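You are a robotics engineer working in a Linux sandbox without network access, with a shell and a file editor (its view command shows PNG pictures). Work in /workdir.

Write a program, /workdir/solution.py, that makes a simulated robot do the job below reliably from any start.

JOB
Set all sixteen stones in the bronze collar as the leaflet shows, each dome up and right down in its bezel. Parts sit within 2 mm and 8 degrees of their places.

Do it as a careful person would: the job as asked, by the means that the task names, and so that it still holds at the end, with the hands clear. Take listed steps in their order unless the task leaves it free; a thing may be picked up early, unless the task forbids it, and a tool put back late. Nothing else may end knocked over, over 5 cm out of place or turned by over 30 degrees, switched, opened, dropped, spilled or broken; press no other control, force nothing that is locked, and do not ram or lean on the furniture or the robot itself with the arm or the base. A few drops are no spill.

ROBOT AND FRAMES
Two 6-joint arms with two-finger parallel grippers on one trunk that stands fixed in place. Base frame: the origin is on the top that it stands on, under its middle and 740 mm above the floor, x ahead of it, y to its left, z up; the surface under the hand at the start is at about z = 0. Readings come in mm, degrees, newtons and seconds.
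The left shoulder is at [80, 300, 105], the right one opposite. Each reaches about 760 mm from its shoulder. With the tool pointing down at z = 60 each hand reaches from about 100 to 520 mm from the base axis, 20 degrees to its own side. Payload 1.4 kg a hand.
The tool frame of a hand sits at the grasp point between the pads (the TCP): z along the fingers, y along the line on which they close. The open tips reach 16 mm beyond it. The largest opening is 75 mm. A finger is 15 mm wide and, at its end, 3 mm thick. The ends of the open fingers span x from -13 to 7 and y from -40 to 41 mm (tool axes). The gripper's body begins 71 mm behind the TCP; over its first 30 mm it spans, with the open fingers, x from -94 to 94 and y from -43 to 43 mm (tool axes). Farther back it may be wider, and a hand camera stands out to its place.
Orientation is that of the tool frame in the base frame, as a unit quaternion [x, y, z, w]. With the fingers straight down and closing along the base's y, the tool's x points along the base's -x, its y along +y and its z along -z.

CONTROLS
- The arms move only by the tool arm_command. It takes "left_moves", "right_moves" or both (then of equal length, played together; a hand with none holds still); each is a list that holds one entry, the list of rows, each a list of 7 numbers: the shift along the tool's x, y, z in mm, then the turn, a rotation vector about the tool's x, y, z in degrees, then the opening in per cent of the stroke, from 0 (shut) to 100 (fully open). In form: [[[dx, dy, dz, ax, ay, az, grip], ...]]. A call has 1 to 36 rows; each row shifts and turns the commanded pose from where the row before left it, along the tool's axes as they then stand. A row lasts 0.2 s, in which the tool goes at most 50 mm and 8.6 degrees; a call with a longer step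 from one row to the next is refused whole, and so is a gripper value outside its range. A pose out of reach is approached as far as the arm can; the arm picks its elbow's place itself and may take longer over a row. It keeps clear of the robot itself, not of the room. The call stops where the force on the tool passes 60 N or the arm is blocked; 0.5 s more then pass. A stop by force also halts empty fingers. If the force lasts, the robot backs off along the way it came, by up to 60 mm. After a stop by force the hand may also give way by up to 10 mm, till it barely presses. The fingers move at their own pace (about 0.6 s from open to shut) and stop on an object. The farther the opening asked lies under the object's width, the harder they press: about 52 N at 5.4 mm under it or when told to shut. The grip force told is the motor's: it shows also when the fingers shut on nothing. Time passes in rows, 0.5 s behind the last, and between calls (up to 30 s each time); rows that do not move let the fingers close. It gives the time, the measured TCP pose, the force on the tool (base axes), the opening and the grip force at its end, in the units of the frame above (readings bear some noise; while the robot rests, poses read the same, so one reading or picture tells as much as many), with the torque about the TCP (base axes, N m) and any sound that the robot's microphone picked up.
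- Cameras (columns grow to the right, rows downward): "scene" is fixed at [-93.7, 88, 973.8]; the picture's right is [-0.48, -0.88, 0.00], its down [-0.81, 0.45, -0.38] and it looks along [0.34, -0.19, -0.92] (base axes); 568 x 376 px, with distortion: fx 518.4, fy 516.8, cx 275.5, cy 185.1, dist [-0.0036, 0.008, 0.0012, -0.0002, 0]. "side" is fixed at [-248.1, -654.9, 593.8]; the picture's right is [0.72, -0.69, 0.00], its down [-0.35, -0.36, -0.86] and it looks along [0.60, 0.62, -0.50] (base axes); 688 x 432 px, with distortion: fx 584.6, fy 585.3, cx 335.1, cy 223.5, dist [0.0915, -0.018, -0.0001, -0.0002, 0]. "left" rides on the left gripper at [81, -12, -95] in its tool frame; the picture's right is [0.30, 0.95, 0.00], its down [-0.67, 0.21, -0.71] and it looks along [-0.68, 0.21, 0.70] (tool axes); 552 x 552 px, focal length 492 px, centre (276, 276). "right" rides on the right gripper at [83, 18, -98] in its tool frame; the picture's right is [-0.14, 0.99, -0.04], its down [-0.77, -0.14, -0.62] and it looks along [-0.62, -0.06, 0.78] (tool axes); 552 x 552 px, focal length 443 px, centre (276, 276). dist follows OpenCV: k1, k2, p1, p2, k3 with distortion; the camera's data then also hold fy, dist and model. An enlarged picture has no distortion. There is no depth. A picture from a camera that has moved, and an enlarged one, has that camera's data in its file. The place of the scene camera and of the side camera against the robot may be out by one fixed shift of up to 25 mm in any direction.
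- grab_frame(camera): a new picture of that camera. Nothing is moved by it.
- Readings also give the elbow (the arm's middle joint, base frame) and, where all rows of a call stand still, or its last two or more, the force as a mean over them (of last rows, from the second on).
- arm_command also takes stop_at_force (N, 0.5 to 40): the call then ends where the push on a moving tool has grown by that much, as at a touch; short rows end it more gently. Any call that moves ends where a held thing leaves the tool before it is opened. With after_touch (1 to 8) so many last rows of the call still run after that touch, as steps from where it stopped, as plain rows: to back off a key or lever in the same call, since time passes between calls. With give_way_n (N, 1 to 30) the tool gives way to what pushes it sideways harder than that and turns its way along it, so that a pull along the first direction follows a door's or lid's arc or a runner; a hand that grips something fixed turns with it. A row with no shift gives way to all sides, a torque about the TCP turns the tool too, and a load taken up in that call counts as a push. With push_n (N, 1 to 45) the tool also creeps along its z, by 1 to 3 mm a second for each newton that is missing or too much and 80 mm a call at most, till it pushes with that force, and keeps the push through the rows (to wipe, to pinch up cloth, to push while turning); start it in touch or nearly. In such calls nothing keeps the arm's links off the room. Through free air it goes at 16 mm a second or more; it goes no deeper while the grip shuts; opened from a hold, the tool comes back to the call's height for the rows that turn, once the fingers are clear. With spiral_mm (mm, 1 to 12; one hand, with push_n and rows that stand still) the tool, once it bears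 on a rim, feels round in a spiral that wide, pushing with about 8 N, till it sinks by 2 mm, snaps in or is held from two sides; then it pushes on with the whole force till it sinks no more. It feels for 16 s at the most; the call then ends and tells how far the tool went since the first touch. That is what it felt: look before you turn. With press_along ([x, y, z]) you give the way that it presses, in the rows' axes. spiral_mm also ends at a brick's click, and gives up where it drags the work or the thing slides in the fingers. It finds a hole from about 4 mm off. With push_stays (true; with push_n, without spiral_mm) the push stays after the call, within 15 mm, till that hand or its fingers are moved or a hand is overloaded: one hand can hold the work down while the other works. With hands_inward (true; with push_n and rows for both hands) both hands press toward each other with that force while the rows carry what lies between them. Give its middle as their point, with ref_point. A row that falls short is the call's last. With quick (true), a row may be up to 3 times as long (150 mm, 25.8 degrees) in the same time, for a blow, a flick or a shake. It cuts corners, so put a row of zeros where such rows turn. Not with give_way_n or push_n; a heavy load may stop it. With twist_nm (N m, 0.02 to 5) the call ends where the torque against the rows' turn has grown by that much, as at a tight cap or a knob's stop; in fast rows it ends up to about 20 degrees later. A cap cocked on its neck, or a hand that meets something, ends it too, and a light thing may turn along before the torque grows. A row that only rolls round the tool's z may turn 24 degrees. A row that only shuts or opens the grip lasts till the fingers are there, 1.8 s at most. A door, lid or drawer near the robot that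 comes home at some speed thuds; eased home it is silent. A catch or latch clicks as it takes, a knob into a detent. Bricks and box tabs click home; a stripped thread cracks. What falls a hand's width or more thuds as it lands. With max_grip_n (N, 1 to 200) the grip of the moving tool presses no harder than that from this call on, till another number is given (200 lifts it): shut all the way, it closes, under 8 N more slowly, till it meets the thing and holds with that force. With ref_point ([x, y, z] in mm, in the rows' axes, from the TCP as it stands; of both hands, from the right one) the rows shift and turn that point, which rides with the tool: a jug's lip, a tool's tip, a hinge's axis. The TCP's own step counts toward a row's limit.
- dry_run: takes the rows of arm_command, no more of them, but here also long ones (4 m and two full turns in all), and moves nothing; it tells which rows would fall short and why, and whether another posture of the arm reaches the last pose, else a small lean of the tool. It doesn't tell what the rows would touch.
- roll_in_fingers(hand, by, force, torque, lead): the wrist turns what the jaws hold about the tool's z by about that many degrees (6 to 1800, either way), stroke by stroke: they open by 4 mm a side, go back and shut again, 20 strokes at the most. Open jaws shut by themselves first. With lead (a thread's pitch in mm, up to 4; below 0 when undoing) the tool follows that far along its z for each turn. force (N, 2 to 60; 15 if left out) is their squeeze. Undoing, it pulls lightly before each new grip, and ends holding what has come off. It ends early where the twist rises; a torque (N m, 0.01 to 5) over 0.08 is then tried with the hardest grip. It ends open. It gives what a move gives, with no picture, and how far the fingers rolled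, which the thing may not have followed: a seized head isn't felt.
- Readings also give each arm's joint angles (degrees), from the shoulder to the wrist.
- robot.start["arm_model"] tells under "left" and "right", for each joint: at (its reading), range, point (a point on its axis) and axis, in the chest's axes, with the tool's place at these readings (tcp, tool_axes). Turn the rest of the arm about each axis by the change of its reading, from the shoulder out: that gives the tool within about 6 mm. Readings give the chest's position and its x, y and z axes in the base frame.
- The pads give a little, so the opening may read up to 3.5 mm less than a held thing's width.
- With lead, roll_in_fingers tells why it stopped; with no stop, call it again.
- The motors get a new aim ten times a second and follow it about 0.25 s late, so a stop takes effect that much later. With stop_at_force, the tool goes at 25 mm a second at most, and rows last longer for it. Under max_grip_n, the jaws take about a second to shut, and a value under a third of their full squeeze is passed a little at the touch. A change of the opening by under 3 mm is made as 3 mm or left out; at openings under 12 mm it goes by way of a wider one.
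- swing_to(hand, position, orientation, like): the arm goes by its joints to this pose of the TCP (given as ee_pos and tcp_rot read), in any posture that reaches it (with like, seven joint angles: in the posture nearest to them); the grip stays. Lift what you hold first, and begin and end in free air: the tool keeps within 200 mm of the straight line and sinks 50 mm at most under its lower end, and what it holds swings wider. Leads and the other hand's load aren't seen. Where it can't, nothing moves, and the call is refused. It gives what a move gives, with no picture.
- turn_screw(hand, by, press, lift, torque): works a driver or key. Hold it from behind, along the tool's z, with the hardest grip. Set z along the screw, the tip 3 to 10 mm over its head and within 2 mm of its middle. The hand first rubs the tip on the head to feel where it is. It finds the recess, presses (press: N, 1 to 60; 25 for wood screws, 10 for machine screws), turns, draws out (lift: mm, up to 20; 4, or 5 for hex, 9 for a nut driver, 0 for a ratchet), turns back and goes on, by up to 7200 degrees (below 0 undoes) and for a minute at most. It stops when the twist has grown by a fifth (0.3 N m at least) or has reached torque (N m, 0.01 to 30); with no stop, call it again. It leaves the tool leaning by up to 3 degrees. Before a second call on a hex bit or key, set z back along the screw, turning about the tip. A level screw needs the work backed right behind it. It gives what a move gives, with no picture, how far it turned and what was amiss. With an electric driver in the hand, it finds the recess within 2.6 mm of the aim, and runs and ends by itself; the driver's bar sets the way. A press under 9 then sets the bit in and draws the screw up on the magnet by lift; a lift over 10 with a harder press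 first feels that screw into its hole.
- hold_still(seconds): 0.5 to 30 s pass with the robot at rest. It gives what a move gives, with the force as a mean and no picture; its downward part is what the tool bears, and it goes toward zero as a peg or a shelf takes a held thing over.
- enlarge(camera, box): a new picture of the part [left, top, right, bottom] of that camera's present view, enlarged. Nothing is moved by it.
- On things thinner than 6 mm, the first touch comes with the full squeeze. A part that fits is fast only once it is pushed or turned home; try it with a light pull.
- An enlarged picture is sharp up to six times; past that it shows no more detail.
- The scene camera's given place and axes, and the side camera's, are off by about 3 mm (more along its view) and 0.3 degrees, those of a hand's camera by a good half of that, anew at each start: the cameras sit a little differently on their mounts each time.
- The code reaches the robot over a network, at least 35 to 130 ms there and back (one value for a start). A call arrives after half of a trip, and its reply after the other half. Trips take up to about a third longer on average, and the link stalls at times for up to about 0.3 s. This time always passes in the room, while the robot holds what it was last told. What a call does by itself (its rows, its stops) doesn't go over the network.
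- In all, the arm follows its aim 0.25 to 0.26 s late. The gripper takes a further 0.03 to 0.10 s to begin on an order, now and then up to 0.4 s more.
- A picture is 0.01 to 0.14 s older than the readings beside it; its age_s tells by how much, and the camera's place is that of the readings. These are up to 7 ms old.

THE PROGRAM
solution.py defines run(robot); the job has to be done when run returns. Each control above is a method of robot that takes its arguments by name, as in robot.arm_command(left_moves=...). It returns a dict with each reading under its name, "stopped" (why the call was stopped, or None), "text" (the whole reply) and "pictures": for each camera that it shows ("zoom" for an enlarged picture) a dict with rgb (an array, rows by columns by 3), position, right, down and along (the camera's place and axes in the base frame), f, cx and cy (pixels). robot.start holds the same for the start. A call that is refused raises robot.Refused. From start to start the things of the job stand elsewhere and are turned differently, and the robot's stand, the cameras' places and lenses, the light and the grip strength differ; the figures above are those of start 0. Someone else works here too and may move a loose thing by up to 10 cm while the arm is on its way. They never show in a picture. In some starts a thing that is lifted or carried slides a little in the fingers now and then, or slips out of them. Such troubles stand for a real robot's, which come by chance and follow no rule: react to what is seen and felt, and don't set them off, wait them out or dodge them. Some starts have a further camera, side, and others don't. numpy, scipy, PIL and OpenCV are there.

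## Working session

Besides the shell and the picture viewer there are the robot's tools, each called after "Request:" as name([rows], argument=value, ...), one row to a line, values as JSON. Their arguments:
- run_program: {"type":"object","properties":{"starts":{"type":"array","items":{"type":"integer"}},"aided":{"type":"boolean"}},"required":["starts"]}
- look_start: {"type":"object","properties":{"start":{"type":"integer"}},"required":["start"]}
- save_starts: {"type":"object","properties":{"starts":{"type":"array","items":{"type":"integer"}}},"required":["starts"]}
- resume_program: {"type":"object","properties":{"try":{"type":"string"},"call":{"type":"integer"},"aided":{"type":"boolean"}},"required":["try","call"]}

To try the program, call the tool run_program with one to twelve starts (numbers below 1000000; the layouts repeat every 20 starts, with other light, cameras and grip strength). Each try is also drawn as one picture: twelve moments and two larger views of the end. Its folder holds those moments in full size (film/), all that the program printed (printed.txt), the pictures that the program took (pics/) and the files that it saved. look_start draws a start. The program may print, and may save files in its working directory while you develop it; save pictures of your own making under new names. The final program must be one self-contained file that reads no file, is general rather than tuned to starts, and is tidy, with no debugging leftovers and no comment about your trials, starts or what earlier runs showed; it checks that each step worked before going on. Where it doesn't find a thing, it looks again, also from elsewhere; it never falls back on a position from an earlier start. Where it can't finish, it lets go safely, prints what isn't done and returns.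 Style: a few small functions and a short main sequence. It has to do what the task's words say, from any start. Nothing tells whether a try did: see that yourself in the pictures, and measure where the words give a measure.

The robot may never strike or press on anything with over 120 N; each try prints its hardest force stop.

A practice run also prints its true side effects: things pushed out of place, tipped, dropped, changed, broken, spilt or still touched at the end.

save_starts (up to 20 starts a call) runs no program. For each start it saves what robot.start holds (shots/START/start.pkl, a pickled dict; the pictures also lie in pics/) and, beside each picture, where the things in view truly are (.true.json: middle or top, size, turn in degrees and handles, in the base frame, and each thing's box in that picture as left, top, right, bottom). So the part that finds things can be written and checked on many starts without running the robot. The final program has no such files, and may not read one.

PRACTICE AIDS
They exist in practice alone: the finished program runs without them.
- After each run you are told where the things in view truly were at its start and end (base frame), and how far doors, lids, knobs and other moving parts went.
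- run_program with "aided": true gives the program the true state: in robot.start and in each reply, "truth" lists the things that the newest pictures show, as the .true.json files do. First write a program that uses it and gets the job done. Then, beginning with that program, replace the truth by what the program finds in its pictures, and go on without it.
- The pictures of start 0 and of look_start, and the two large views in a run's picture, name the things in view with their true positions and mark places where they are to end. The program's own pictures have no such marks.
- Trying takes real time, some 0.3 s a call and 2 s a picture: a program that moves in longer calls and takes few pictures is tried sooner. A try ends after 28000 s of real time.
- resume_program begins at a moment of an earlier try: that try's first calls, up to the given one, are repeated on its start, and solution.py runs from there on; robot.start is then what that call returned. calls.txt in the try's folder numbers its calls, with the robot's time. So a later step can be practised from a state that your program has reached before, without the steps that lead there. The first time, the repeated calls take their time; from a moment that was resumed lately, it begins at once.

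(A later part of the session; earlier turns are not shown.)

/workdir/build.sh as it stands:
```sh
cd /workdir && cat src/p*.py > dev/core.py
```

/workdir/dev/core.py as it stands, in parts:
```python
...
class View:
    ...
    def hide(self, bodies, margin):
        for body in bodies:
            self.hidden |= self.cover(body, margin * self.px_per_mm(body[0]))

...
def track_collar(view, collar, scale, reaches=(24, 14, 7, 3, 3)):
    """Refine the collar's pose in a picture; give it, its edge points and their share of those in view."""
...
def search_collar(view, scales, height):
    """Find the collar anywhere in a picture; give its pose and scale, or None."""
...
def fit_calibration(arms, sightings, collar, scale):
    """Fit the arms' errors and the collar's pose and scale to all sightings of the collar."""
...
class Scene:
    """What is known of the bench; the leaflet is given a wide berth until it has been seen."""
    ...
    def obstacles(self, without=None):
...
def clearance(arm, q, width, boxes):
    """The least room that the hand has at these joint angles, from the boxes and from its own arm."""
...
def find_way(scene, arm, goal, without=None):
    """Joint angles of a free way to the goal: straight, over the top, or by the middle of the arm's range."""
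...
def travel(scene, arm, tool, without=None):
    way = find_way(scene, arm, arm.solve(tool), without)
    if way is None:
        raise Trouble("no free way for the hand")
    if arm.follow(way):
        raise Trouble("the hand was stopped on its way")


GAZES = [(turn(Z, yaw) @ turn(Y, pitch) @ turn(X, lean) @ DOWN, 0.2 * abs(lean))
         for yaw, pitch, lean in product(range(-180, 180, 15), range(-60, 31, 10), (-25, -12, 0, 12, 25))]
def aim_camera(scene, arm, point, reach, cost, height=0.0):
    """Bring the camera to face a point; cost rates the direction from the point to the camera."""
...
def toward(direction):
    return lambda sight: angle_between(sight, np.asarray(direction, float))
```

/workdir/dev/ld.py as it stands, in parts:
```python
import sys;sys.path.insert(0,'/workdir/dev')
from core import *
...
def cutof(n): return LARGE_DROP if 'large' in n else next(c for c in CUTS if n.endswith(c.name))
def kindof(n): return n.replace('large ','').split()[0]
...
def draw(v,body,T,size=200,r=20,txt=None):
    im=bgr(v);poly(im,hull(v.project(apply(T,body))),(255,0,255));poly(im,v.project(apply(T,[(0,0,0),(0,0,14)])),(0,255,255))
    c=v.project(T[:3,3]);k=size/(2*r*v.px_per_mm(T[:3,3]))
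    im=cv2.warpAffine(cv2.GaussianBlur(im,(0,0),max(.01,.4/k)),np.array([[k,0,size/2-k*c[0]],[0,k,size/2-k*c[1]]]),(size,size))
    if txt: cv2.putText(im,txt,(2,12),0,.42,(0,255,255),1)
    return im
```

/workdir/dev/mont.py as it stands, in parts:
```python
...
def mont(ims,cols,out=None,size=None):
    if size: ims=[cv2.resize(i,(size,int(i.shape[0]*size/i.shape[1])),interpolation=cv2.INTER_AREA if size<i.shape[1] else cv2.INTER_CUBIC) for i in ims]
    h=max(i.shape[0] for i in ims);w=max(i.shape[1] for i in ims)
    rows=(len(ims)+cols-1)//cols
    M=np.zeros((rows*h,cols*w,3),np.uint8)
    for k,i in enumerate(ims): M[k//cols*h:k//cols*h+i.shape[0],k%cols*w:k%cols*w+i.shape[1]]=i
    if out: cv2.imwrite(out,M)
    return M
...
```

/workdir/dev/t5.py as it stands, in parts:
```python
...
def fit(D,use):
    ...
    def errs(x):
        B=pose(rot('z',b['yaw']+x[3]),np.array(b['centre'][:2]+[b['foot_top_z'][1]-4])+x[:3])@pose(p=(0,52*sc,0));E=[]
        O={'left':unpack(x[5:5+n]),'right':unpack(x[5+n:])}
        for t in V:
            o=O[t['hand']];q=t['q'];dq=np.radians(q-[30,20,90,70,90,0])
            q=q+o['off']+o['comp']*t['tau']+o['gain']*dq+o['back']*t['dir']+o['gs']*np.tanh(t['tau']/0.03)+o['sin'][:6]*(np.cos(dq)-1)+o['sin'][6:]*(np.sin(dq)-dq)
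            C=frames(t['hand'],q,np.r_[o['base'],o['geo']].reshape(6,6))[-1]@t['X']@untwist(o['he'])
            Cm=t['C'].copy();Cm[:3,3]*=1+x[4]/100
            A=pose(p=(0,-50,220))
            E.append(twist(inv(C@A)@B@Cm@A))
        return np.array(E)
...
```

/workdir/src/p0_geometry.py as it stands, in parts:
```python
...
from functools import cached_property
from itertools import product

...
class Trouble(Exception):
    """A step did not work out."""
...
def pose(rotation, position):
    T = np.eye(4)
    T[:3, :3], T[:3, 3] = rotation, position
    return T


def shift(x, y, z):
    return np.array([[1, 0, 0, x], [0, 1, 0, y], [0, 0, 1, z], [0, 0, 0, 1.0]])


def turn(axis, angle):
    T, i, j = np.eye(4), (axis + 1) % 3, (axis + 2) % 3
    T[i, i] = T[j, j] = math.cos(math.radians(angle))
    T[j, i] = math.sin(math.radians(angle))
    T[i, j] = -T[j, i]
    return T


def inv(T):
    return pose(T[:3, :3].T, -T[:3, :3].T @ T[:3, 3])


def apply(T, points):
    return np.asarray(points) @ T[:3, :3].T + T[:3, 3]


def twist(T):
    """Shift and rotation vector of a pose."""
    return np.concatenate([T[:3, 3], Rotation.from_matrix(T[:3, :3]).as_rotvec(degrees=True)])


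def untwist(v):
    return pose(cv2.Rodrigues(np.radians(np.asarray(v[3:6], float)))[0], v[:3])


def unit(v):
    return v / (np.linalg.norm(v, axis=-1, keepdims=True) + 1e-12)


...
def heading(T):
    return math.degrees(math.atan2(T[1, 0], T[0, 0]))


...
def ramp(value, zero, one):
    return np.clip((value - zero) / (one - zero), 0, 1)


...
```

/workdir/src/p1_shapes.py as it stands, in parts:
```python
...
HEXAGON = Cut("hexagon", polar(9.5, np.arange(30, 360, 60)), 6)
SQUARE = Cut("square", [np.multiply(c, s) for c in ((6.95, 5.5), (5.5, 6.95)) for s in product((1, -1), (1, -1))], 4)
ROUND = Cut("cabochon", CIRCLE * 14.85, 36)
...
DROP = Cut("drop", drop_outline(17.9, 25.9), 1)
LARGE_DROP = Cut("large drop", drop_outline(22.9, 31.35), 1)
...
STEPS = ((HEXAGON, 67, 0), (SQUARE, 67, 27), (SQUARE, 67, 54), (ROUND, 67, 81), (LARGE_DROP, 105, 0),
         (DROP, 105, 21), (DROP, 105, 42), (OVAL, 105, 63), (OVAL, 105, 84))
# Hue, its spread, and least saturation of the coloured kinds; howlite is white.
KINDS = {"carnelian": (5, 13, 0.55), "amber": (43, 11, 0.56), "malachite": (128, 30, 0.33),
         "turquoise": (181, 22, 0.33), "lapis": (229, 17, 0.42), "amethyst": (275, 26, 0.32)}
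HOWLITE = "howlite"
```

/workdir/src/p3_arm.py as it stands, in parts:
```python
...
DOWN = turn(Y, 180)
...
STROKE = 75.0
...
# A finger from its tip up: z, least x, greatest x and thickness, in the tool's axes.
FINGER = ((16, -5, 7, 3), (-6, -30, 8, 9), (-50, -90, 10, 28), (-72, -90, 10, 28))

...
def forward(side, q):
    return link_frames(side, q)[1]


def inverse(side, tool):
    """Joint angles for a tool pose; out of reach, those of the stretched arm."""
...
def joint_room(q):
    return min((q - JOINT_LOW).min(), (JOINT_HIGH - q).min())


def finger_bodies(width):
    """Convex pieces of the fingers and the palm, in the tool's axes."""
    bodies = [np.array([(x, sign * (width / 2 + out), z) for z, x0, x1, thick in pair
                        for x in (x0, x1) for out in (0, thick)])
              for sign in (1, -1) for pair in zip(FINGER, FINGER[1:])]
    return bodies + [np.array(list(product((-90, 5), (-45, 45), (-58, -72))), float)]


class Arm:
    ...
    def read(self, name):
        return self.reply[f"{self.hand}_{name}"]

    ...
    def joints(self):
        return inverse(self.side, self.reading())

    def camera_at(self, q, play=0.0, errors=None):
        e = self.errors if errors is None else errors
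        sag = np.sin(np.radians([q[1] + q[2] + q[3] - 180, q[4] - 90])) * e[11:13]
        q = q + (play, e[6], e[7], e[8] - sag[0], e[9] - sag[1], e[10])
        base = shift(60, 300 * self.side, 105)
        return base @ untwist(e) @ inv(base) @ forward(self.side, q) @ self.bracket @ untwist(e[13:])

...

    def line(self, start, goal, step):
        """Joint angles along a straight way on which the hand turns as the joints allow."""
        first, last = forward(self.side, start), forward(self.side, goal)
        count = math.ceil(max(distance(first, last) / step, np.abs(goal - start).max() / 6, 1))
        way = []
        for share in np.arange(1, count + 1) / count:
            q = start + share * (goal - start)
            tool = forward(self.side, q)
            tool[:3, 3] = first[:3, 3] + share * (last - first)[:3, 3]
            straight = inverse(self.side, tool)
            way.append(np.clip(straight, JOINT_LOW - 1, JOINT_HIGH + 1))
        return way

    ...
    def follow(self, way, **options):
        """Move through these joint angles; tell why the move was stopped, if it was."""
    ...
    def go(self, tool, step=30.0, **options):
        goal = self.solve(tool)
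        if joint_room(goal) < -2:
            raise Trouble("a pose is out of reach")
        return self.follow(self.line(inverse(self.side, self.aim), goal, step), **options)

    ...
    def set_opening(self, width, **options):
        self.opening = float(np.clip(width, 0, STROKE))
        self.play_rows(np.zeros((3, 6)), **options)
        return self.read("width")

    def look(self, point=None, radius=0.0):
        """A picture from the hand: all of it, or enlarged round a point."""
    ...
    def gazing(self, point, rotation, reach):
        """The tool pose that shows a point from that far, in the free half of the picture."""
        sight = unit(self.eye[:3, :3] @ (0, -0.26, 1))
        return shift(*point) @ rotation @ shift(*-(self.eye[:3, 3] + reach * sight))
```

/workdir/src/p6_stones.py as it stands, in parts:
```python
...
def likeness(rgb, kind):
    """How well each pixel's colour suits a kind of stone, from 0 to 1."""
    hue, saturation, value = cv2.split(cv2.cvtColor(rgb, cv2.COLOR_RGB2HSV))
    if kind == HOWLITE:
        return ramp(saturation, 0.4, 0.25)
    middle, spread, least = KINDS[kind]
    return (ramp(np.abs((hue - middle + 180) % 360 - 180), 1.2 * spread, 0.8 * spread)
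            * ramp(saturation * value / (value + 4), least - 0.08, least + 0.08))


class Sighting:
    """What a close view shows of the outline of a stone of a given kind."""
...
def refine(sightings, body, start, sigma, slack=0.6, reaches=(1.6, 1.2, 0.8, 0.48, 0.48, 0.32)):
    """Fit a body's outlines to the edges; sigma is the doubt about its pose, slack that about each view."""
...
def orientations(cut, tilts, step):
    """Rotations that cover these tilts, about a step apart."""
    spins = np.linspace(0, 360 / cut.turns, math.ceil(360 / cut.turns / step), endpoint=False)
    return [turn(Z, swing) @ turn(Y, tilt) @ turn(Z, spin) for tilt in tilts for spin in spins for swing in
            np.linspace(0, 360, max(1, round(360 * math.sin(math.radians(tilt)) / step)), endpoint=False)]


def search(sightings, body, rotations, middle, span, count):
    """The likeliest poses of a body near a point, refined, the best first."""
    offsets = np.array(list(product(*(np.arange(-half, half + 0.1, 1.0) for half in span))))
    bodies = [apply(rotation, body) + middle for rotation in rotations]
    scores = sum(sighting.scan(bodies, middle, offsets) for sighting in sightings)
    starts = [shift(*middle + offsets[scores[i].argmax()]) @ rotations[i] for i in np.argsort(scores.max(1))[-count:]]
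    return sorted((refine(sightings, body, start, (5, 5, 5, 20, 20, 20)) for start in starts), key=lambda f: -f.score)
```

View /workdir/out/m.png

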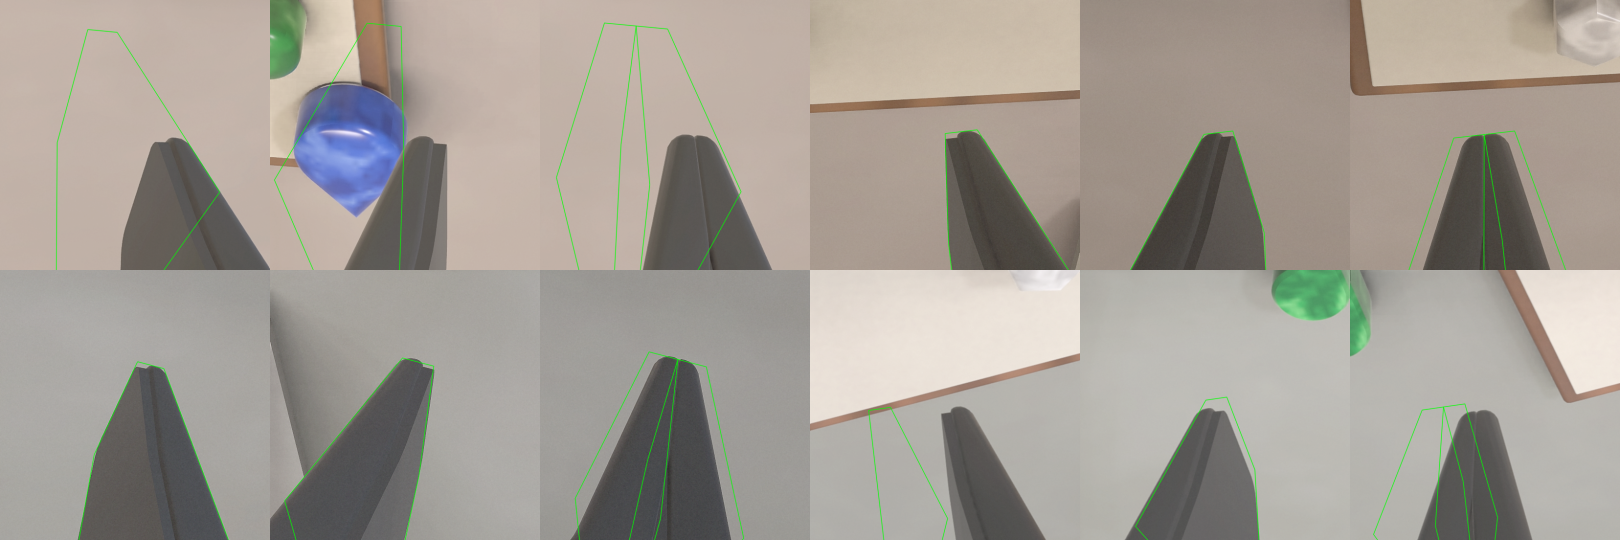

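```bash
cd /workdir && python - <<'E'
p='/workdir/src/p3_arm.py';s=open(p).read()
s=s.replace("FINGER = ((16, -5, 7, 3), (-6, -30, 8, 9),","FINGER = ((16, -5, 7, 2.7), (-6, -30, 7, 7),")
a=s.index('    def camera_at');b=s.index('    def line')
s=s[:a]+'''    def faults(self, q, play, errors):
        """The true base's offset, the joints' offsets and the true camera bracket."""
        sag = np.sin(np.radians([q[1] + q[2] + q[3] - 180, q[4] - 90])) * errors[11:13]
        base = shift(60, 300 * self.side, 105)
        offsets = np.array([play, *errors[6:8], *errors[8:10] - sag, errors[10]])
        return base @ untwist(errors) @ inv(base), offsets, self.bracket @ untwist(errors[13:])

    def camera_at(self, q, play=0.0, errors=None):
        base, offsets, bracket = self.faults(q, play, self.errors if errors is None else errors)
        return base @ forward(self.side, q + offsets) @ bracket

    def tool(self):
        """Where the tool truly is."""
        return self.camera_at(self.joints(), self.play) @ inv(self.eye)

    def solve(self, tool):
        """The joint readings at which the tool truly has this pose."""
        base, offsets, bracket = self.faults(inverse(self.side, tool), 0.0, self.errors)
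        q = inverse(self.side, inv(base) @ tool @ self.eye @ inv(bracket))
        return q - self.faults(q - offsets, 0.0, self.errors)[1]

'''+s[b:]
open(p,'w').write(s)
p='/workdir/src/p6_stones.py';s=open(p).read()
s=s.replace('''        return ramp(saturation, 0.4, 0.25)
''','''        return ramp(saturation, 0.4, 0.25)
    if kind == RUBBER:
        return ramp(value / (np.percentile(value, 8) + 5), 2.0, 1.4)
''')
open(p,'w').write(s)
p='/workdir/src/p1_shapes.py';s=open(p).read()
s=s.replace('HOWLITE = "howlite"','HOWLITE, RUBBER = "howlite", "rubber"').replace("howlite is white.","howlite is white, the fingers' rubber dark.")
open(p,'w').write(s)
E
cat > src/p8_calibrate.py <<'E'
# ---------------------------------------------------------------- calibration

def park(scene, arm):
    travel(scene, arm, shift(240, 410 * arm.side, 170) @ turn(Z, 30 * arm.side) @ turn(Y, -15) @ DOWN)


def find_collar(scene, arm):
    """Look for the collar from one side after another; give the view, the collar's pose and its scale."""
    known = scene.collar is not None
    middle = apply(scene.collar, (0, -55, 0)) if known else np.array([290.0, -30, 30])
    for aside, back, out in product((0, -90, 90), (0.3, 0.7), (0.4, 0.8, 0.0)):
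        if aim_camera(scene, arm, middle + (0, aside, 0), 420, toward((-back, out * arm.side, 1))):
            view = arm.look()
            found = search_collar(view, [scene.scale] if known else (0.9, 1, 1.1), middle[Z])
            if found:
                return view, *found
    raise Trouble("the collar was not found")


def spread_postures(scene, arm, count):
    """Postures that show the collar and differ as much as may be."""
    middle, boxes = apply(scene.collar, (0, -55, 0)), scene.obstacles()
    tools = [arm.gazing(middle, rotation, reach) for (rotation, _), reach in zip(GAZES, cycle((200, 280, 360)))]
    postures = [arm.solve(tool) for tool in tools if tool[Z, Z] < -0.8 and 100 < tool[Z, 3] < 260]
    postures = [q for q in postures if joint_room(q) > 0 and clearance(arm, q, STROKE, boxes) > 40]
    chosen = [arm.joints()]
    for _ in range(min(count, len(postures))):
        chosen.append(max(postures, key=lambda q: np.linalg.norm((chosen - q) * (2, 1, 1, 1, 1.5, 0.5), axis=1).min()))
    return chosen[1:]


def calibrate_arm(scene, arm, sightings):
    def learn(view, collar, scale):
        seen = inv(collar) @ view.camera
        sightings.append((arm, view, pose(seen[:3, :3], seen[:3, 3] / scale)))
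        scene.collar, scene.scale, misfit = fit_calibration(scene.arms, sightings, collar, scale)
        return misfit

    misfits = [learn(*find_collar(scene, arm))]
    postures = spread_postures(scene, arm, 12)
    while postures:
        way = find_way(scene, arm, postures.pop(int(np.argmin(np.abs(postures - arm.joints()).max(1)))))
        if way and not arm.follow(way):
            view = arm.look()
            collar, count, share = track_collar(view, scene.collar, scene.scale)
            if count > 150 and share > 0.7:
                misfits.append(learn(view, collar, scene.scale))
    return len(misfits), misfits[-1]


def fingertip_offset(arm):
    """How far the fingertips are seen from their expected places, in the tool's axes."""
    rows, sides = [], []
    for body in finger_bodies(arm.read("width"))[0:6:3]:
        corner, tip = body[0], body[body[:, X] > -10]
        view = arm.look(apply(arm.tool(), corner + (6, 0, 0)))
        view.camera, view.hidden = arm.eye, 0 * view.hidden
        fit = search([Sighting(view, RUBBER, corner)], tip - corner, [np.eye(4)], corner, (7, 7, 0), 1, 0.3)[0]
        ray = unit(fit.pose[:3, 3] - arm.eye[:3, 3])
        rows.append(np.eye(3) - np.outer(ray, ray))
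        sides.append(rows[-1] @ (arm.eye[:3, 3] - corner))
    return np.linalg.lstsq(np.vstack(rows), np.concatenate(sides), rcond=None)[0]


def calibrate_eye(scene, arm):
    """Find the camera's place against the fingers; two looks before different backgrounds must agree."""
    offsets = []
    for x, y in product((240, 290, 340), (410, 360, 310)):
        travel(scene, arm, shift(x, y * arm.side, 150) @ turn(Y, -15) @ DOWN)
        offset = fingertip_offset(arm)
        for other in offsets:
            if np.linalg.norm(offset - other) < 0.6:
                arm.eye = shift(*-(offset + other) / 2) @ arm.eye
                return offsets + [offset]
        offsets.append(offset)
    raise Trouble("the fingertips were not found")


E
python - <<'E'
p='/workdir/src/p6_stones.py';s=open(p).read()
s=s.replace("def search(sightings, body, rotations, middle, span, count):","def search(sightings, body, rotations, middle, span, count, doubt=20.0):")
s=s.replace('''    return sorted((refine(sightings, body, start, (5, 5, 5, 20, 20, 20)) for start in starts), key=lambda f: -f.score)''','''    fits = [refine(sightings, body, start, [3] * 3 + [doubt] * 3) for start in starts]
    return sorted(fits, key=lambda fit: -fit.score)''')
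open(p,'w').write(s)
E
sed -i 's/^from itertools import product/from itertools import cycle, product/' src/p0_geometry.py
sh build.sh
cat > solution.py <<'E'
import sys, pickle, time
sys.path.insert(0,'/workdir/dev')
from ld import *
class St:
    def box(self): return box(self.pose,self.body.min(0),self.body.max(0))
def run(robot):
    out=open('log.txt','w',buffering=1)
    def P(*a): print(*a,file=out)
    scene=Scene(robot);arms=scene.arms;sg=[]
    for arm in arms: arm.go(shift(240,410*arm.side,170)@turn(Y,-15)@DOWN)
    for arm in arms:
        P(calibrate_arm(scene,arm,sg));P(calibrate_eye(scene,arm));park(scene,arm)
    s=scene.scale;truth=robot.start['truth'];b=truth[0]
    M=scene.collar@inv(shift(*b['centre'][:2],b['foot_top_z'][1]-5.5*s)@turn(Z,b['yaw'])@shift(0,53*s,0))
    P(s,twist(scene.collar),b)
    for t in truth[1:]:
        o=St();o.pose=shift(*apply(M,t['centre']));o.cut=cutof(t['name']);o.kind=kindof(t['name']);o.body=o.cut.body*s;o.t=t;scene.stones.append(o)
    done=0;ims=[];used=set();log=[]
    for cut,r,a0 in STEPS:
      for a in {a0,-a0}:
        seat=turn(Z,a)@shift(0,-r*s,7.5*s);goal=scene.collar@seat
        arm=arms[int(goal[1,3]<0)]
        c=[o for o in scene.stones if o.cut is cut and o.t['tilt']<3 and o.pose[1,3]*arm.side>0 and o not in used]
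        if not c or done>=8: continue
        o=c[0];used.add(o);S=[];p=o.pose[:3,3];P('=====',o.t['name'],a,arm.hand)
        for want in ((-.3,0,1),(-1,arm.side,1),(-1,-.6*arm.side,.9)):
            if aim_camera(scene,arm,p,200,toward(want),70): S.append(Sighting(arm.look(p,30),o.kind,p))
        if len(S)<2: park(scene,arm);continue
        F=search(S,o.body,orientations(cut,[0],8),p,(8,8,7),2)[0];P('fit',len(S),F.score,twist(F.pose),F.pose[2,3]-scene.collar[2,3])
        o.pose=shift(*F.pose[:3,3])@turn(Z,heading(F.pose))
        boxes=scene.obstacles(o);opts=[]
        w=np.ptp(o.body[:,1 if cut is HEXAGON else 0])
        for th in (range(0,360,60) if cut in(HEXAGON,ROUND) else range(0,360,90) if cut is SQUARE else (90,270)):
            G=shift(0,-4*s if cut in(DROP,LARGE_DROP) else 0,0)@turn(Z,th)@DOWN@shift(-1,0,-14.5)
            for k in range(0,360,max(30,360//cut.turns)):
                qs=[arm.solve(T@G) for T in(o.pose,goal@turn(Z,k))]
                if min(map(joint_room,qs))>3 and min(clearance(arm,q,w+8,boxes) for q in qs)>1: opts.append((sum(abs(q[5]) for q in qs),G,k))
        if not opts: P('no plan');park(scene,arm);continue
        _,G,k=min(opts,key=lambda x:x[0]);seat=seat@turn(Z,k);goal=scene.collar@seat
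        def rep(tag,T): P(tag,(arm.tool()-T)[:3,3],twist(inv(T)@arm.tool())[3:],'F',arm.read('contact_force'),arm.read('width'),arm.read('finger_force'),arm.reply['stopped'],arm.reply['clock'])
        def see(T,sig,tag):
            v=arm.look(T[:3,3],26);Sg=Sighting(v,o.kind,T[:3,3]);F=refine([Sg],o.body,T,sig,.01,(2.4,2,1.6,1.2,.8,.48,.48,.32))
            P(tag,round(F.score,2),twist(inv(v.tool)@F.pose@inv(T)@v.tool)[3:],(inv(v.tool)@F.pose)[:3,3],(F.pose-T)[:3,3]);ims.append(draw(v,o.body,F.pose,320,22,tag))
            log.append(dict(tag=tag,hand=arm.hand,png=cv2.imencode('.png',v.rgb.round().astype(np.uint8))[1],f=v.f,c=v.centre,camera=v.camera,tool=v.tool,width=arm.read('width'),pose=F.pose,name=o.t['name'],goal=goal))
            return F.pose,inv(v.tool)@F.pose
        try:
            arm.opening=w+9;T=shift(0,0,22)@o.pose@G;travel(scene,arm,T,o);rep('hover',T)
            F,_=see(o.pose,(2,2,.7,.1,.1,2),'pre');o.pose=F
            for h in (10,2,0): T=shift(0,0,h)@o.pose@G;arm.go(T,8);rep('down%d'%h,T)
            arm.set_opening(0,max_grip_n=25);rep('grip',T)
            T2=shift(0,0,30)@T;held=inv(arm.tool())@o.pose;arm.go(T2,10);rep('lift',T2)
            _,held=see(arm.tool()@held,(1.5,1.5,1.5,4,4,4),'held')
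            T=shift(0,0,20)@goal@inv(held);travel(scene,arm,T,o);rep('over',T)
            for h in (9,6.5,None):
                v=arm.look();v.hide([apply(v.tool@held,o.body)],1);c,n,sh=track_collar(v,scene.collar,s);g=c@seat;P('collar',n,round(sh,2),(g-goal)[:3,3],twist(inv(goal)@g)[3:])
                if h!=6.5: _,held=see(arm.tool()@held,(1,1,1,3,3,3),'held2')
                g=pose(goal[:3,:3],g[:3,3])
                if h: T=shift(0,0,h)@g@inv(held);arm.go(T,5);rep('near%g'%h,T)
            for h in (3,0,-1.5): T=shift(0,0,h)@g@inv(held);arm.go(T,2);rep('in%g'%h,g@inv(held))
            see(arm.tool()@held,(1,1,1,3,3,3),'in')
            arm.set_opening(w+5);rep('open',g@inv(held));arm.go(shift(0,0,25)@T,8);arm.set_opening(60)
            see(g,(1,1,1,3,3,3),'set');o.pose=goal;done+=1
            P([t for t in robot.grab_frame(camera=arm.hand).get('truth',[]) if t['name']==o.t['name']],apply(inv(M),goal[:3,3]))
        except Trouble as e: P('trouble',e)
        arm.opening=75;park(scene,arm)
    mont(ims,6,'sets.png');pickle.dump(dict(log=log,scale=s),open('log.pkl','wb'))
E
```

```text
(no output)
```

Request:
run_program(starts=[2,4], aided=true)

```text
start 2: the program ran to its end; ended at 344 s after 277 calls; force stops 0; side effects: none; picture: runs/009_start2/film.png
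truly, at the start (base frame, mm): collar setting block middle [306.0, -99.0, 14.0], turned -91.0 degrees; carnelian oval middle [364.0, 153.0, 13.0], turned 78.0 degrees; amethyst oval middle [288.0, -397.0, 13.0], turned 89.0 degrees; malachite drop middle [352.0, -386.0, 13.0], turned 157.0 degrees; turquoise drop middle [336.0, -321.0, 13.0], turned -74.0 degrees; large lapis drop middle [439.0, 231.0, 4.0], turned 133.0 degrees; turquoise drop middle [227.0, -380.0, 13.0], turned 115.0 degrees; malachite drop middle [373.0, 100.0, 13.0], turned 41.0 degrees; amethyst oval middle [217.0, -315.0, 13.0], turned 98.0 degrees; carnelian oval middle [189.0, 94.0, 4.0], turned 23.0 degrees; malachite cabochon middle [446.0, -390.0, 4.0], turned 45.0 degrees; lapis square middle [256.0, 221.0, 13.0], turned -126.0 degrees; amber square middle [320.0, 132.0, 13.0], turned -133.0 degrees; howlite hexagon middle [294.0, -358.0, 13.0], turned -127.0 degrees; amber square middle [277.0, -306.0, 13.0], turned -28.0 degrees; lapis square middle [191.0, 138.0, 4.0], turned 172.0 degrees
truly, at the end (base frame, mm): collar setting block middle [306.0, -99.0, 14.0], turned -91.0 degrees; carnelian oval middle [364.0, 153.0, 13.0], turned 78.0 degrees; amethyst oval middle [312.0, -5.0, 35.0], turned -153.0 degrees; malachite drop middle [261.0, -61.0, 35.0], turned -111.0 degrees; turquoise drop middle [336.0, -321.0, 13.0], turned -74.0 degrees; large lapis drop middle [439.0, 231.0, 4.0], turned 133.0 degrees; turquoise drop middle [227.0, -380.0, 13.0], turned 115.0 degrees; malachite drop middle [373.0, 100.0, 13.0], turned 41.0 degrees; amethyst oval middle [309.0, -193.0, 35.0], turned 152.0 degrees; carnelian oval middle [189.0, 94.0, 4.0], turned 23.0 degrees; malachite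 cabochon middle [440.0, -388.0, 4.0], turned 45.0 degrees; lapis square middle [256.0, 221.0, 13.0], turned -126.0 degrees; amber square middle [320.0, 132.0, 13.0], turned -133.0 degrees; howlite hexagon middle [291.0, -99.0, 35.0], turned -91.0 degrees; amber square middle [298.0, -130.0, 35.0], turned 26.0 degrees; lapis square middle [191.0, 138.0, 4.0], turned 172.0 degrees

start 4: the program crashed; ended at 46 s after 26 calls; force stops 0; side effects: none; picture: runs/009_start4/film.png
truly, at the start (base frame, mm): collar setting block middle [299.0, 58.0, 8.0], turned -178.0 degrees; amethyst oval middle [390.0, -179.0, 7.0], turned -49.0 degrees; carnelian oval middle [385.0, -100.0, 7.0], turned -124.0 degrees; malachite drop middle [332.0, -159.0, 7.0], turned 125.0 degrees; turquoise drop middle [481.0, -227.0, -2.0], turned 160.0 degrees; large lapis drop middle [379.0, 382.0, 7.0], turned -16.0 degrees; turquoise drop middle [228.0, 344.0, -2.0], turned 48.0 degrees; malachite drop middle [286.0, -146.0, 7.0], turned -55.0 degrees; carnelian oval middle [406.0, 318.0, 7.0], turned -119.0 degrees; amethyst oval middle [451.0, 413.0, -2.0], turned -98.0 degrees; malachite cabochon middle [323.0, -237.0, -2.0], turned -54.0 degrees; lapis square middle [274.0, 385.0, 7.0], turned 54.0 degrees; amber square middle [241.0, 293.0, 7.0], turned 151.0 degrees; howlite hexagon middle [422.0, -151.0, 7.0], turned 61.0 degrees; amber square middle [450.0, -134.0, 7.0], turned 154.0 degrees; lapis square middle [343.0, 355.0, 7.0], turned -110.0 degrees
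truly, at the end (base frame, mm): collar setting block middle [299.0, 58.0, 8.0], turned -178.0 degrees; amethyst oval middle [390.0, -179.0, 7.0], turned -49.0 degrees; carnelian oval middle [385.0, -100.0, 7.0], turned -124.0 degrees; malachite drop middle [332.0, -159.0, 7.0], turned 125.0 degrees; turquoise drop middle [481.0, -227.0, -2.0], turned 160.0 degrees; large lapis drop middle [379.0, 382.0, 7.0], turned -16.0 degrees; turquoise drop middle [228.0, 344.0, -2.0], turned 48.0 degrees; malachite drop middle [286.0, -146.0, 7.0], turned -55.0 degrees; carnelian oval middle [406.0, 318.0, 7.0], turned -119.0 degrees; amethyst oval middle [451.0, 413.0, -2.0], turned -98.0 degrees; malachite cabochon middle [323.0, -237.0, -2.0], turned -54.0 degrees; lapis square middle [274.0, 385.0, 7.0], turned 54.0 degrees; amber square middle [241.0, 293.0, 7.0], turned 151.0 degrees; howlite hexagon middle [422.0, -151.0, 7.0], turned 61.0 degrees; amber square middle [450.0, -134.0, 7.0], turned 154.0 degrees; lapis square middle [343.0, 355.0, 7.0], turned -110.0 degrees
Traceback (most recent call last):
  File "solution.py", line 12, in run
    P(calibrate_arm(scene,arm,sg));P(calibrate_eye(scene,arm));park(scene,arm)
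      ~~~~~~~~~~~~~^^^^^^^^^^^^^^
  File "/workdir/dev/core.py", line 827, in calibrate_arm
    misfits = [learn(*find_collar(scene, arm))]
                      ~~~~~~~~~~~^^^^^^^^^^^^
  File "/workdir/dev/core.py", line 805, in find_collar
    raise Trouble("the collar was not found")
core.Trouble: the collar was not found
```

```bash
cd /workdir && head -75 runs/009_start2/log.txt | sed 's/  */ /g' | cut -c1-220; cat runs/009_start4/log.txt; ls runs/009_start4/pics
```

```text
(13, np.float64(0.7322065517548098))
[array([0.82, 0.72, 2.58]), array([0.82, 0.72, 2.57])]
(13, np.float64(0.8744179378708145))
[array([ 2.09, -1.94, -2.86]), array([ 2.09, -1.95, -2.86])]
0.9987087069505243 [369.65 -95.96 27.84 -0. -0. -90.5 ] {'name': 'collar setting block', 'centre': [306.0, -99.0, 14.0], 'size': [290.0, 190.0, 36.0], 'yaw': -91.0, 'tilt': 0, 'foot_top_z': [-4.0, 32.0]}
===== howlite hexagon 0 right
fit 3 0.6670262144080099 [ 306.98 -355.52 13.68 -0.08 -0.19 53.05] -14.165254576291396
hover [-0.94 1.02 -1.49] [ 0.23 -0.48 0.24] F [-5.1, 0.5, -1.8] 25.5 0.2 None 123.2
pre 0.83 [-0. -0. -0.2] [-0.02 -0.13 34.78] [0.28 0.43 0.07]
down10 [ 1.45 -0.71 2.93] [-0.06 -0.36 -0.25] F [0.2, 1.2, 1.3] 25.5 0.1 None 124.3
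down2 [ 0.02 -0.31 0.79] [-0.14 0.11 -0.22] F [0.2, 1.1, 0.6] 25.5 0.2 None 125.3
down0 [-0.17 -0.28 -0.22] [-0.04 0.11 0.17] F [3.1, -0.3, -0.2] 25.5 0.1 None 126.0
grip [-0.41 -0.06 -1.12] [-0.05 0.11 0.21] F [0.1, -1.3, 1.1] 15.8 21.8 None 127.8
lift [-1.14 0.22 -5.37] [-0.12 0.57 0.16] F [-0.3, 1.1, -1.9] 15.8 22.2 None 129.1
held 0.59 [ 0.47 -0.14 -0.71] [ 0.01 -0.04 13.35] [ 0.85 -0.19 -0.12]
over [2. 0.79 5.45] [ 0.17 -0.58 0.07] F [1.3, 0.8, 1.7] 15.8 22.3 None 132.2
collar 76 1.01 [ 1.19 -0.06 -0.2 ] [-0.39 -0.24 0.06]
held2 0.95 [-0.15 0.03 0.6 ] [ 0.13 0.2 12.89] [ 0.15 -0.46 -0.08]
near9 [ 0.11 -0.25 0.39] [0.19 0.02 0.25] F [1.0, 1.3, 1.0] 15.8 22.2 None 133.7
collar 67 0.97 [ 1.36 -0.15 -0.04] [-0.14 -0.19 0.27]
near6.5 [ 0.01 -0.12 0.62] [0.19 0.02 0.23] F [-0.1, 0.1, 1.5] 15.8 22.2 None 134.5
collar 68 1.0 [ 1.04 -0.54 0.47] [-0.07 -0.3 0.16]
held2 0.98 [-0.01 0.07 0.32] [ 0.13 0.21 12.88] [ 0.06 -0.25 -0.2 ]
in3 [-0.08 0.65 2.74] [-0.12 0.16 0.02] F [0.6, 0.9, 1.1] 15.8 22.7 None 135.6
in0 [-0.04 0.54 0.29] [-0.17 -0.08 -0.15] F [1.6, 1.2, 3.3] 15.8 22.0 None 136.6
in-1.5 [-0.06 0.48 0.29] [-0.17 -0.08 -0.18] F [1.7, 1.9, 3.1] 15.8 22.8 None 137.3
in 0.66 [ 0.16 -0.13 -0.05] [-0.37 -0.02 12.76] [0.52 0.04 0.18]
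open [-0.25 0.42 -0.19] [-0.14 0.27 -0.12] F [0.9, 1.2, 1.7] 21.8 0.0 None 138.6
set 0.76 [-0.32 -0.62 -0.48] [-1.94 0.68 28.55] [0.07 0.47 0.05]
[{'name': 'howlite hexagon', 'centre': [291.0, -99.0, 35.0], 'size': [19.0, 16.0, 15.0], 'yaw': -91.0, 'tilt': 0, 'foot_top_z': [28.0, 43.0]}] [292.02 -98.76 34. ]
===== amber square 27 right
fit 3 0.700583426438897 [ 289.51 -303.76 14.07 -0.37 0.2 62.39] -13.77382322352406
hover [-1.12 -0.06 0.06] [-0.01 -0.38 -0.52] F [1.1, -1.0, -0.3] 46.8 0.1 None 155.8
pre 0.78 [-0. 0. -0.18] [ 0.1 1.53 36.57] [1.07 0.81 0.04]
down10 [ 2.53 -0.86 1.73] [-0.01 -0.36 0.16] F [1.9, -0.6, 1.5] 23.8 0.0 None 156.8
down2 [ 0.04 -0.12 1.69] [-0.18 -0.08 0.35] F [1.2, 0.5, 1.1] 22.8 0.1 None 157.8
down0 [-0.27 0.01 -0.05] [0.21 0.06 0.12] F [1.2, -0.4, 1.6] 22.8 0.0 None 158.5
grip [-1.06 0.26 -1.3 ] [ 0.16 0.31 -0.15] F [0.8, -0.9, 0.9] 13.2 25.2 None 160.3
lift [-2.16 0.55 -3.65] [ 0.19 0.42 -0.09] F [0.3, 0.1, -1.3] 13.2 25.7 None 161.4
held 0.83 [-0.12 -0.87 0.19] [-0.23 0.08 13.56] [ 0.18 -0.22 -0.45]
over [0.62 0.8 4.45] [-0.12 -0.77 0.18] F [0.1, -0.6, 1.5] 13.2 25.0 None 164.1
collar 123 1.04 [ 0.95 -0.24 0.49] [-0.11 0.16 -0.1 ]
held2 0.16 [ 0.21 0.06 -0.26] [-0.22 0.36 13.62] [ 0.11 -0.05 0.1 ]
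near9 [-0.85 0.89 0.37] [ 0.14 -0.02 -0.23] F [-2.2, -2.0, 0.8] 13.2 25.6 None 165.5
collar 83 0.94 [0.5 0.05 0.39] [-0.03 0.15 -0.2 ]
near6.5 [ 0.33 0.5 -0.43] [ 0.14 -0.02 -0.19] F [0.2, 0.7, 1.4] 13.2 25.5 None 166.3
collar 77 0.94 [ 1.15 -0.46 -0.04] [-0.1 -0.11 0.22]
held2 0.21 [ 0.27 0.17 -0.12] [-0.13 0.24 13.46] [ 0.18 -0.24 0.16]
in3 [-0.23 -0.25 3.32] [ 0.12 0.45 -0.33] F [0.9, 0.9, 1.4] 13.2 25.3 None 167.4
in0 [-0.23 -0.2 1.02] [-0.37 -0.01 -0.11] F [4.9, 4.2, 2.5] 13.2 25.0 None 168.5
in-1.5 [ 0.08 -0.12 0.89] [-0.14 -0.06 0.01] F [1.7, 1.4, 3.3] 13.2 25.2 None 169.4
in 0.16 [-0.01 0.01 0.03] [-0.25 0.02 13.33] [0.1 0.02 0.08]
open [-0.36 -0.12 -1.86] [-0.22 -0.19 0.12] F [0.4, 0.0, 1.1] 19.2 0.1 None 170.9
set 0.26 [-0.67 0.12 0.27] [-1.04 0.61 31.55] [0.39 0.18 0.34]
[{'name': 'amber square', 'centre': [320.0, 132.0, 13.0], 'size': [14.0, 14.0, 15.0], 'yaw': -133.0, 'tilt': 0, 'foot_top_z': [5.0, 20.0]}, {'name': 'amber square', 'centre': [298.0, -130.0, 35.0], 'size': [14.0, 14.0, 1
===== malachite cabochon 81 right
fit 3 0.6459465168192454 [ 460.94 -386.24 5.47 -1.7 0.93 -4.06] -22.370738505336387
hover [0.09 0.48 2.35] [ 0.46 -0.41 0.02] F [-9.9, 2.7, -2.0] 36.0 0.0 None 188.3
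pre 0.59 [-0. 0. 0.06] [ 2.16 -0.77 38.82] [-0.7 -1.11 0.09]
down10 [0.94 1.21 2.24] [ 0.23 -0.63 -0.28] F [5.3, -0.9, 1.8] 23.8 0.0 None 189.4
down2 [-0.47 0.14 1.3 ] [ 0.26 -0.18 -0.15] F [3.3, -0.3, 2.0] 23.8 0.1 None 190.3
down0 [-0.33 0.69 -1.19] [-0.27 0.42 -0.14] F [7.3, -1.2, 0.8] 23.8 0.1 None 191.1
grip [-0.11 0.92 -1.67] [-0.38 0.43 -0.21] F [1.2, 0.7, 0.0] 13.8 21.7 None 192.8
lift [-0.61 0.81 -6.41] [-0.35 1. -0.18] F [5.3, -1.3, -1.0] 13.8 21.8 None 194.2
held 0.85 [-0.05 0.41 -0.04] [ 0.08 0. 12.65] [0.44 1.01 0.48]
trouble no free way for the hand
===== malachite drop -21 right
fit 3 0.6845327883023209 [ 365.3 -382.85 14.09 -1.48 1.29 157.12] -13.750492017877503
hover [-1.55 -0.09 0.38] [-0.45 -0.16 -0.34] F [3.2, -0.7, 0.5] 27.0 0.1 None 209.9
pre 0.68 [-0. -0. 0.08] [-1.81 1.22 36.77] [ 0.52 -0. -0.09]
down10 [ 0.93 -0.87 2.03] [-0.25 -0.03 -0.19] F [-1.3, 1.9, 0.0] 27.0 0.0 None 211.0
down2 [-0.05 -0.3 1.18] [-0.07 -0.05 0.21] F [-5.6, 1.6, -0.3] 27.0 0.1 None 212.0
down0 [ 0.09 -0.21 -0.17] [ 0.08 -0.08 0.28] F [4.6, -1.4, 0.5] 27.0 0.1 None 212.9
grip [ 0. -0.19 -0.47] [ 0.08 -0.08 0.29] F [1.1, -0.1, 0.2] 17.0 21.7 None 214.6
lift [-1.57 0.62 -5.25] [ 0.59 -0.03 0.4 ] F [3.5, -0.6, -1.6] 17.0 21.7 None 216.0
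000_left.json
000_left.png
000_right.json
000_right.png
000_scene.json
000_scene.png
000_side.json
000_side.png
005_zoom.json
005_zoom.png
007_zoom.json
007_zoom.png
010_zoom.json
010_zoom.png
012_zoom.json
012_zoom.png
015_zoom.json
015_zoom.png
017_zoom.json
017_zoom.png
020_zoom.json
020_zoom.png
022_zoom.json
022_zoom.png
025_zoom.json
025_zoom.png
027_zoom.json
027_zoom.png
029_zoom.json
029_zoom.png
032_zoom.json
032_zoom.png
```

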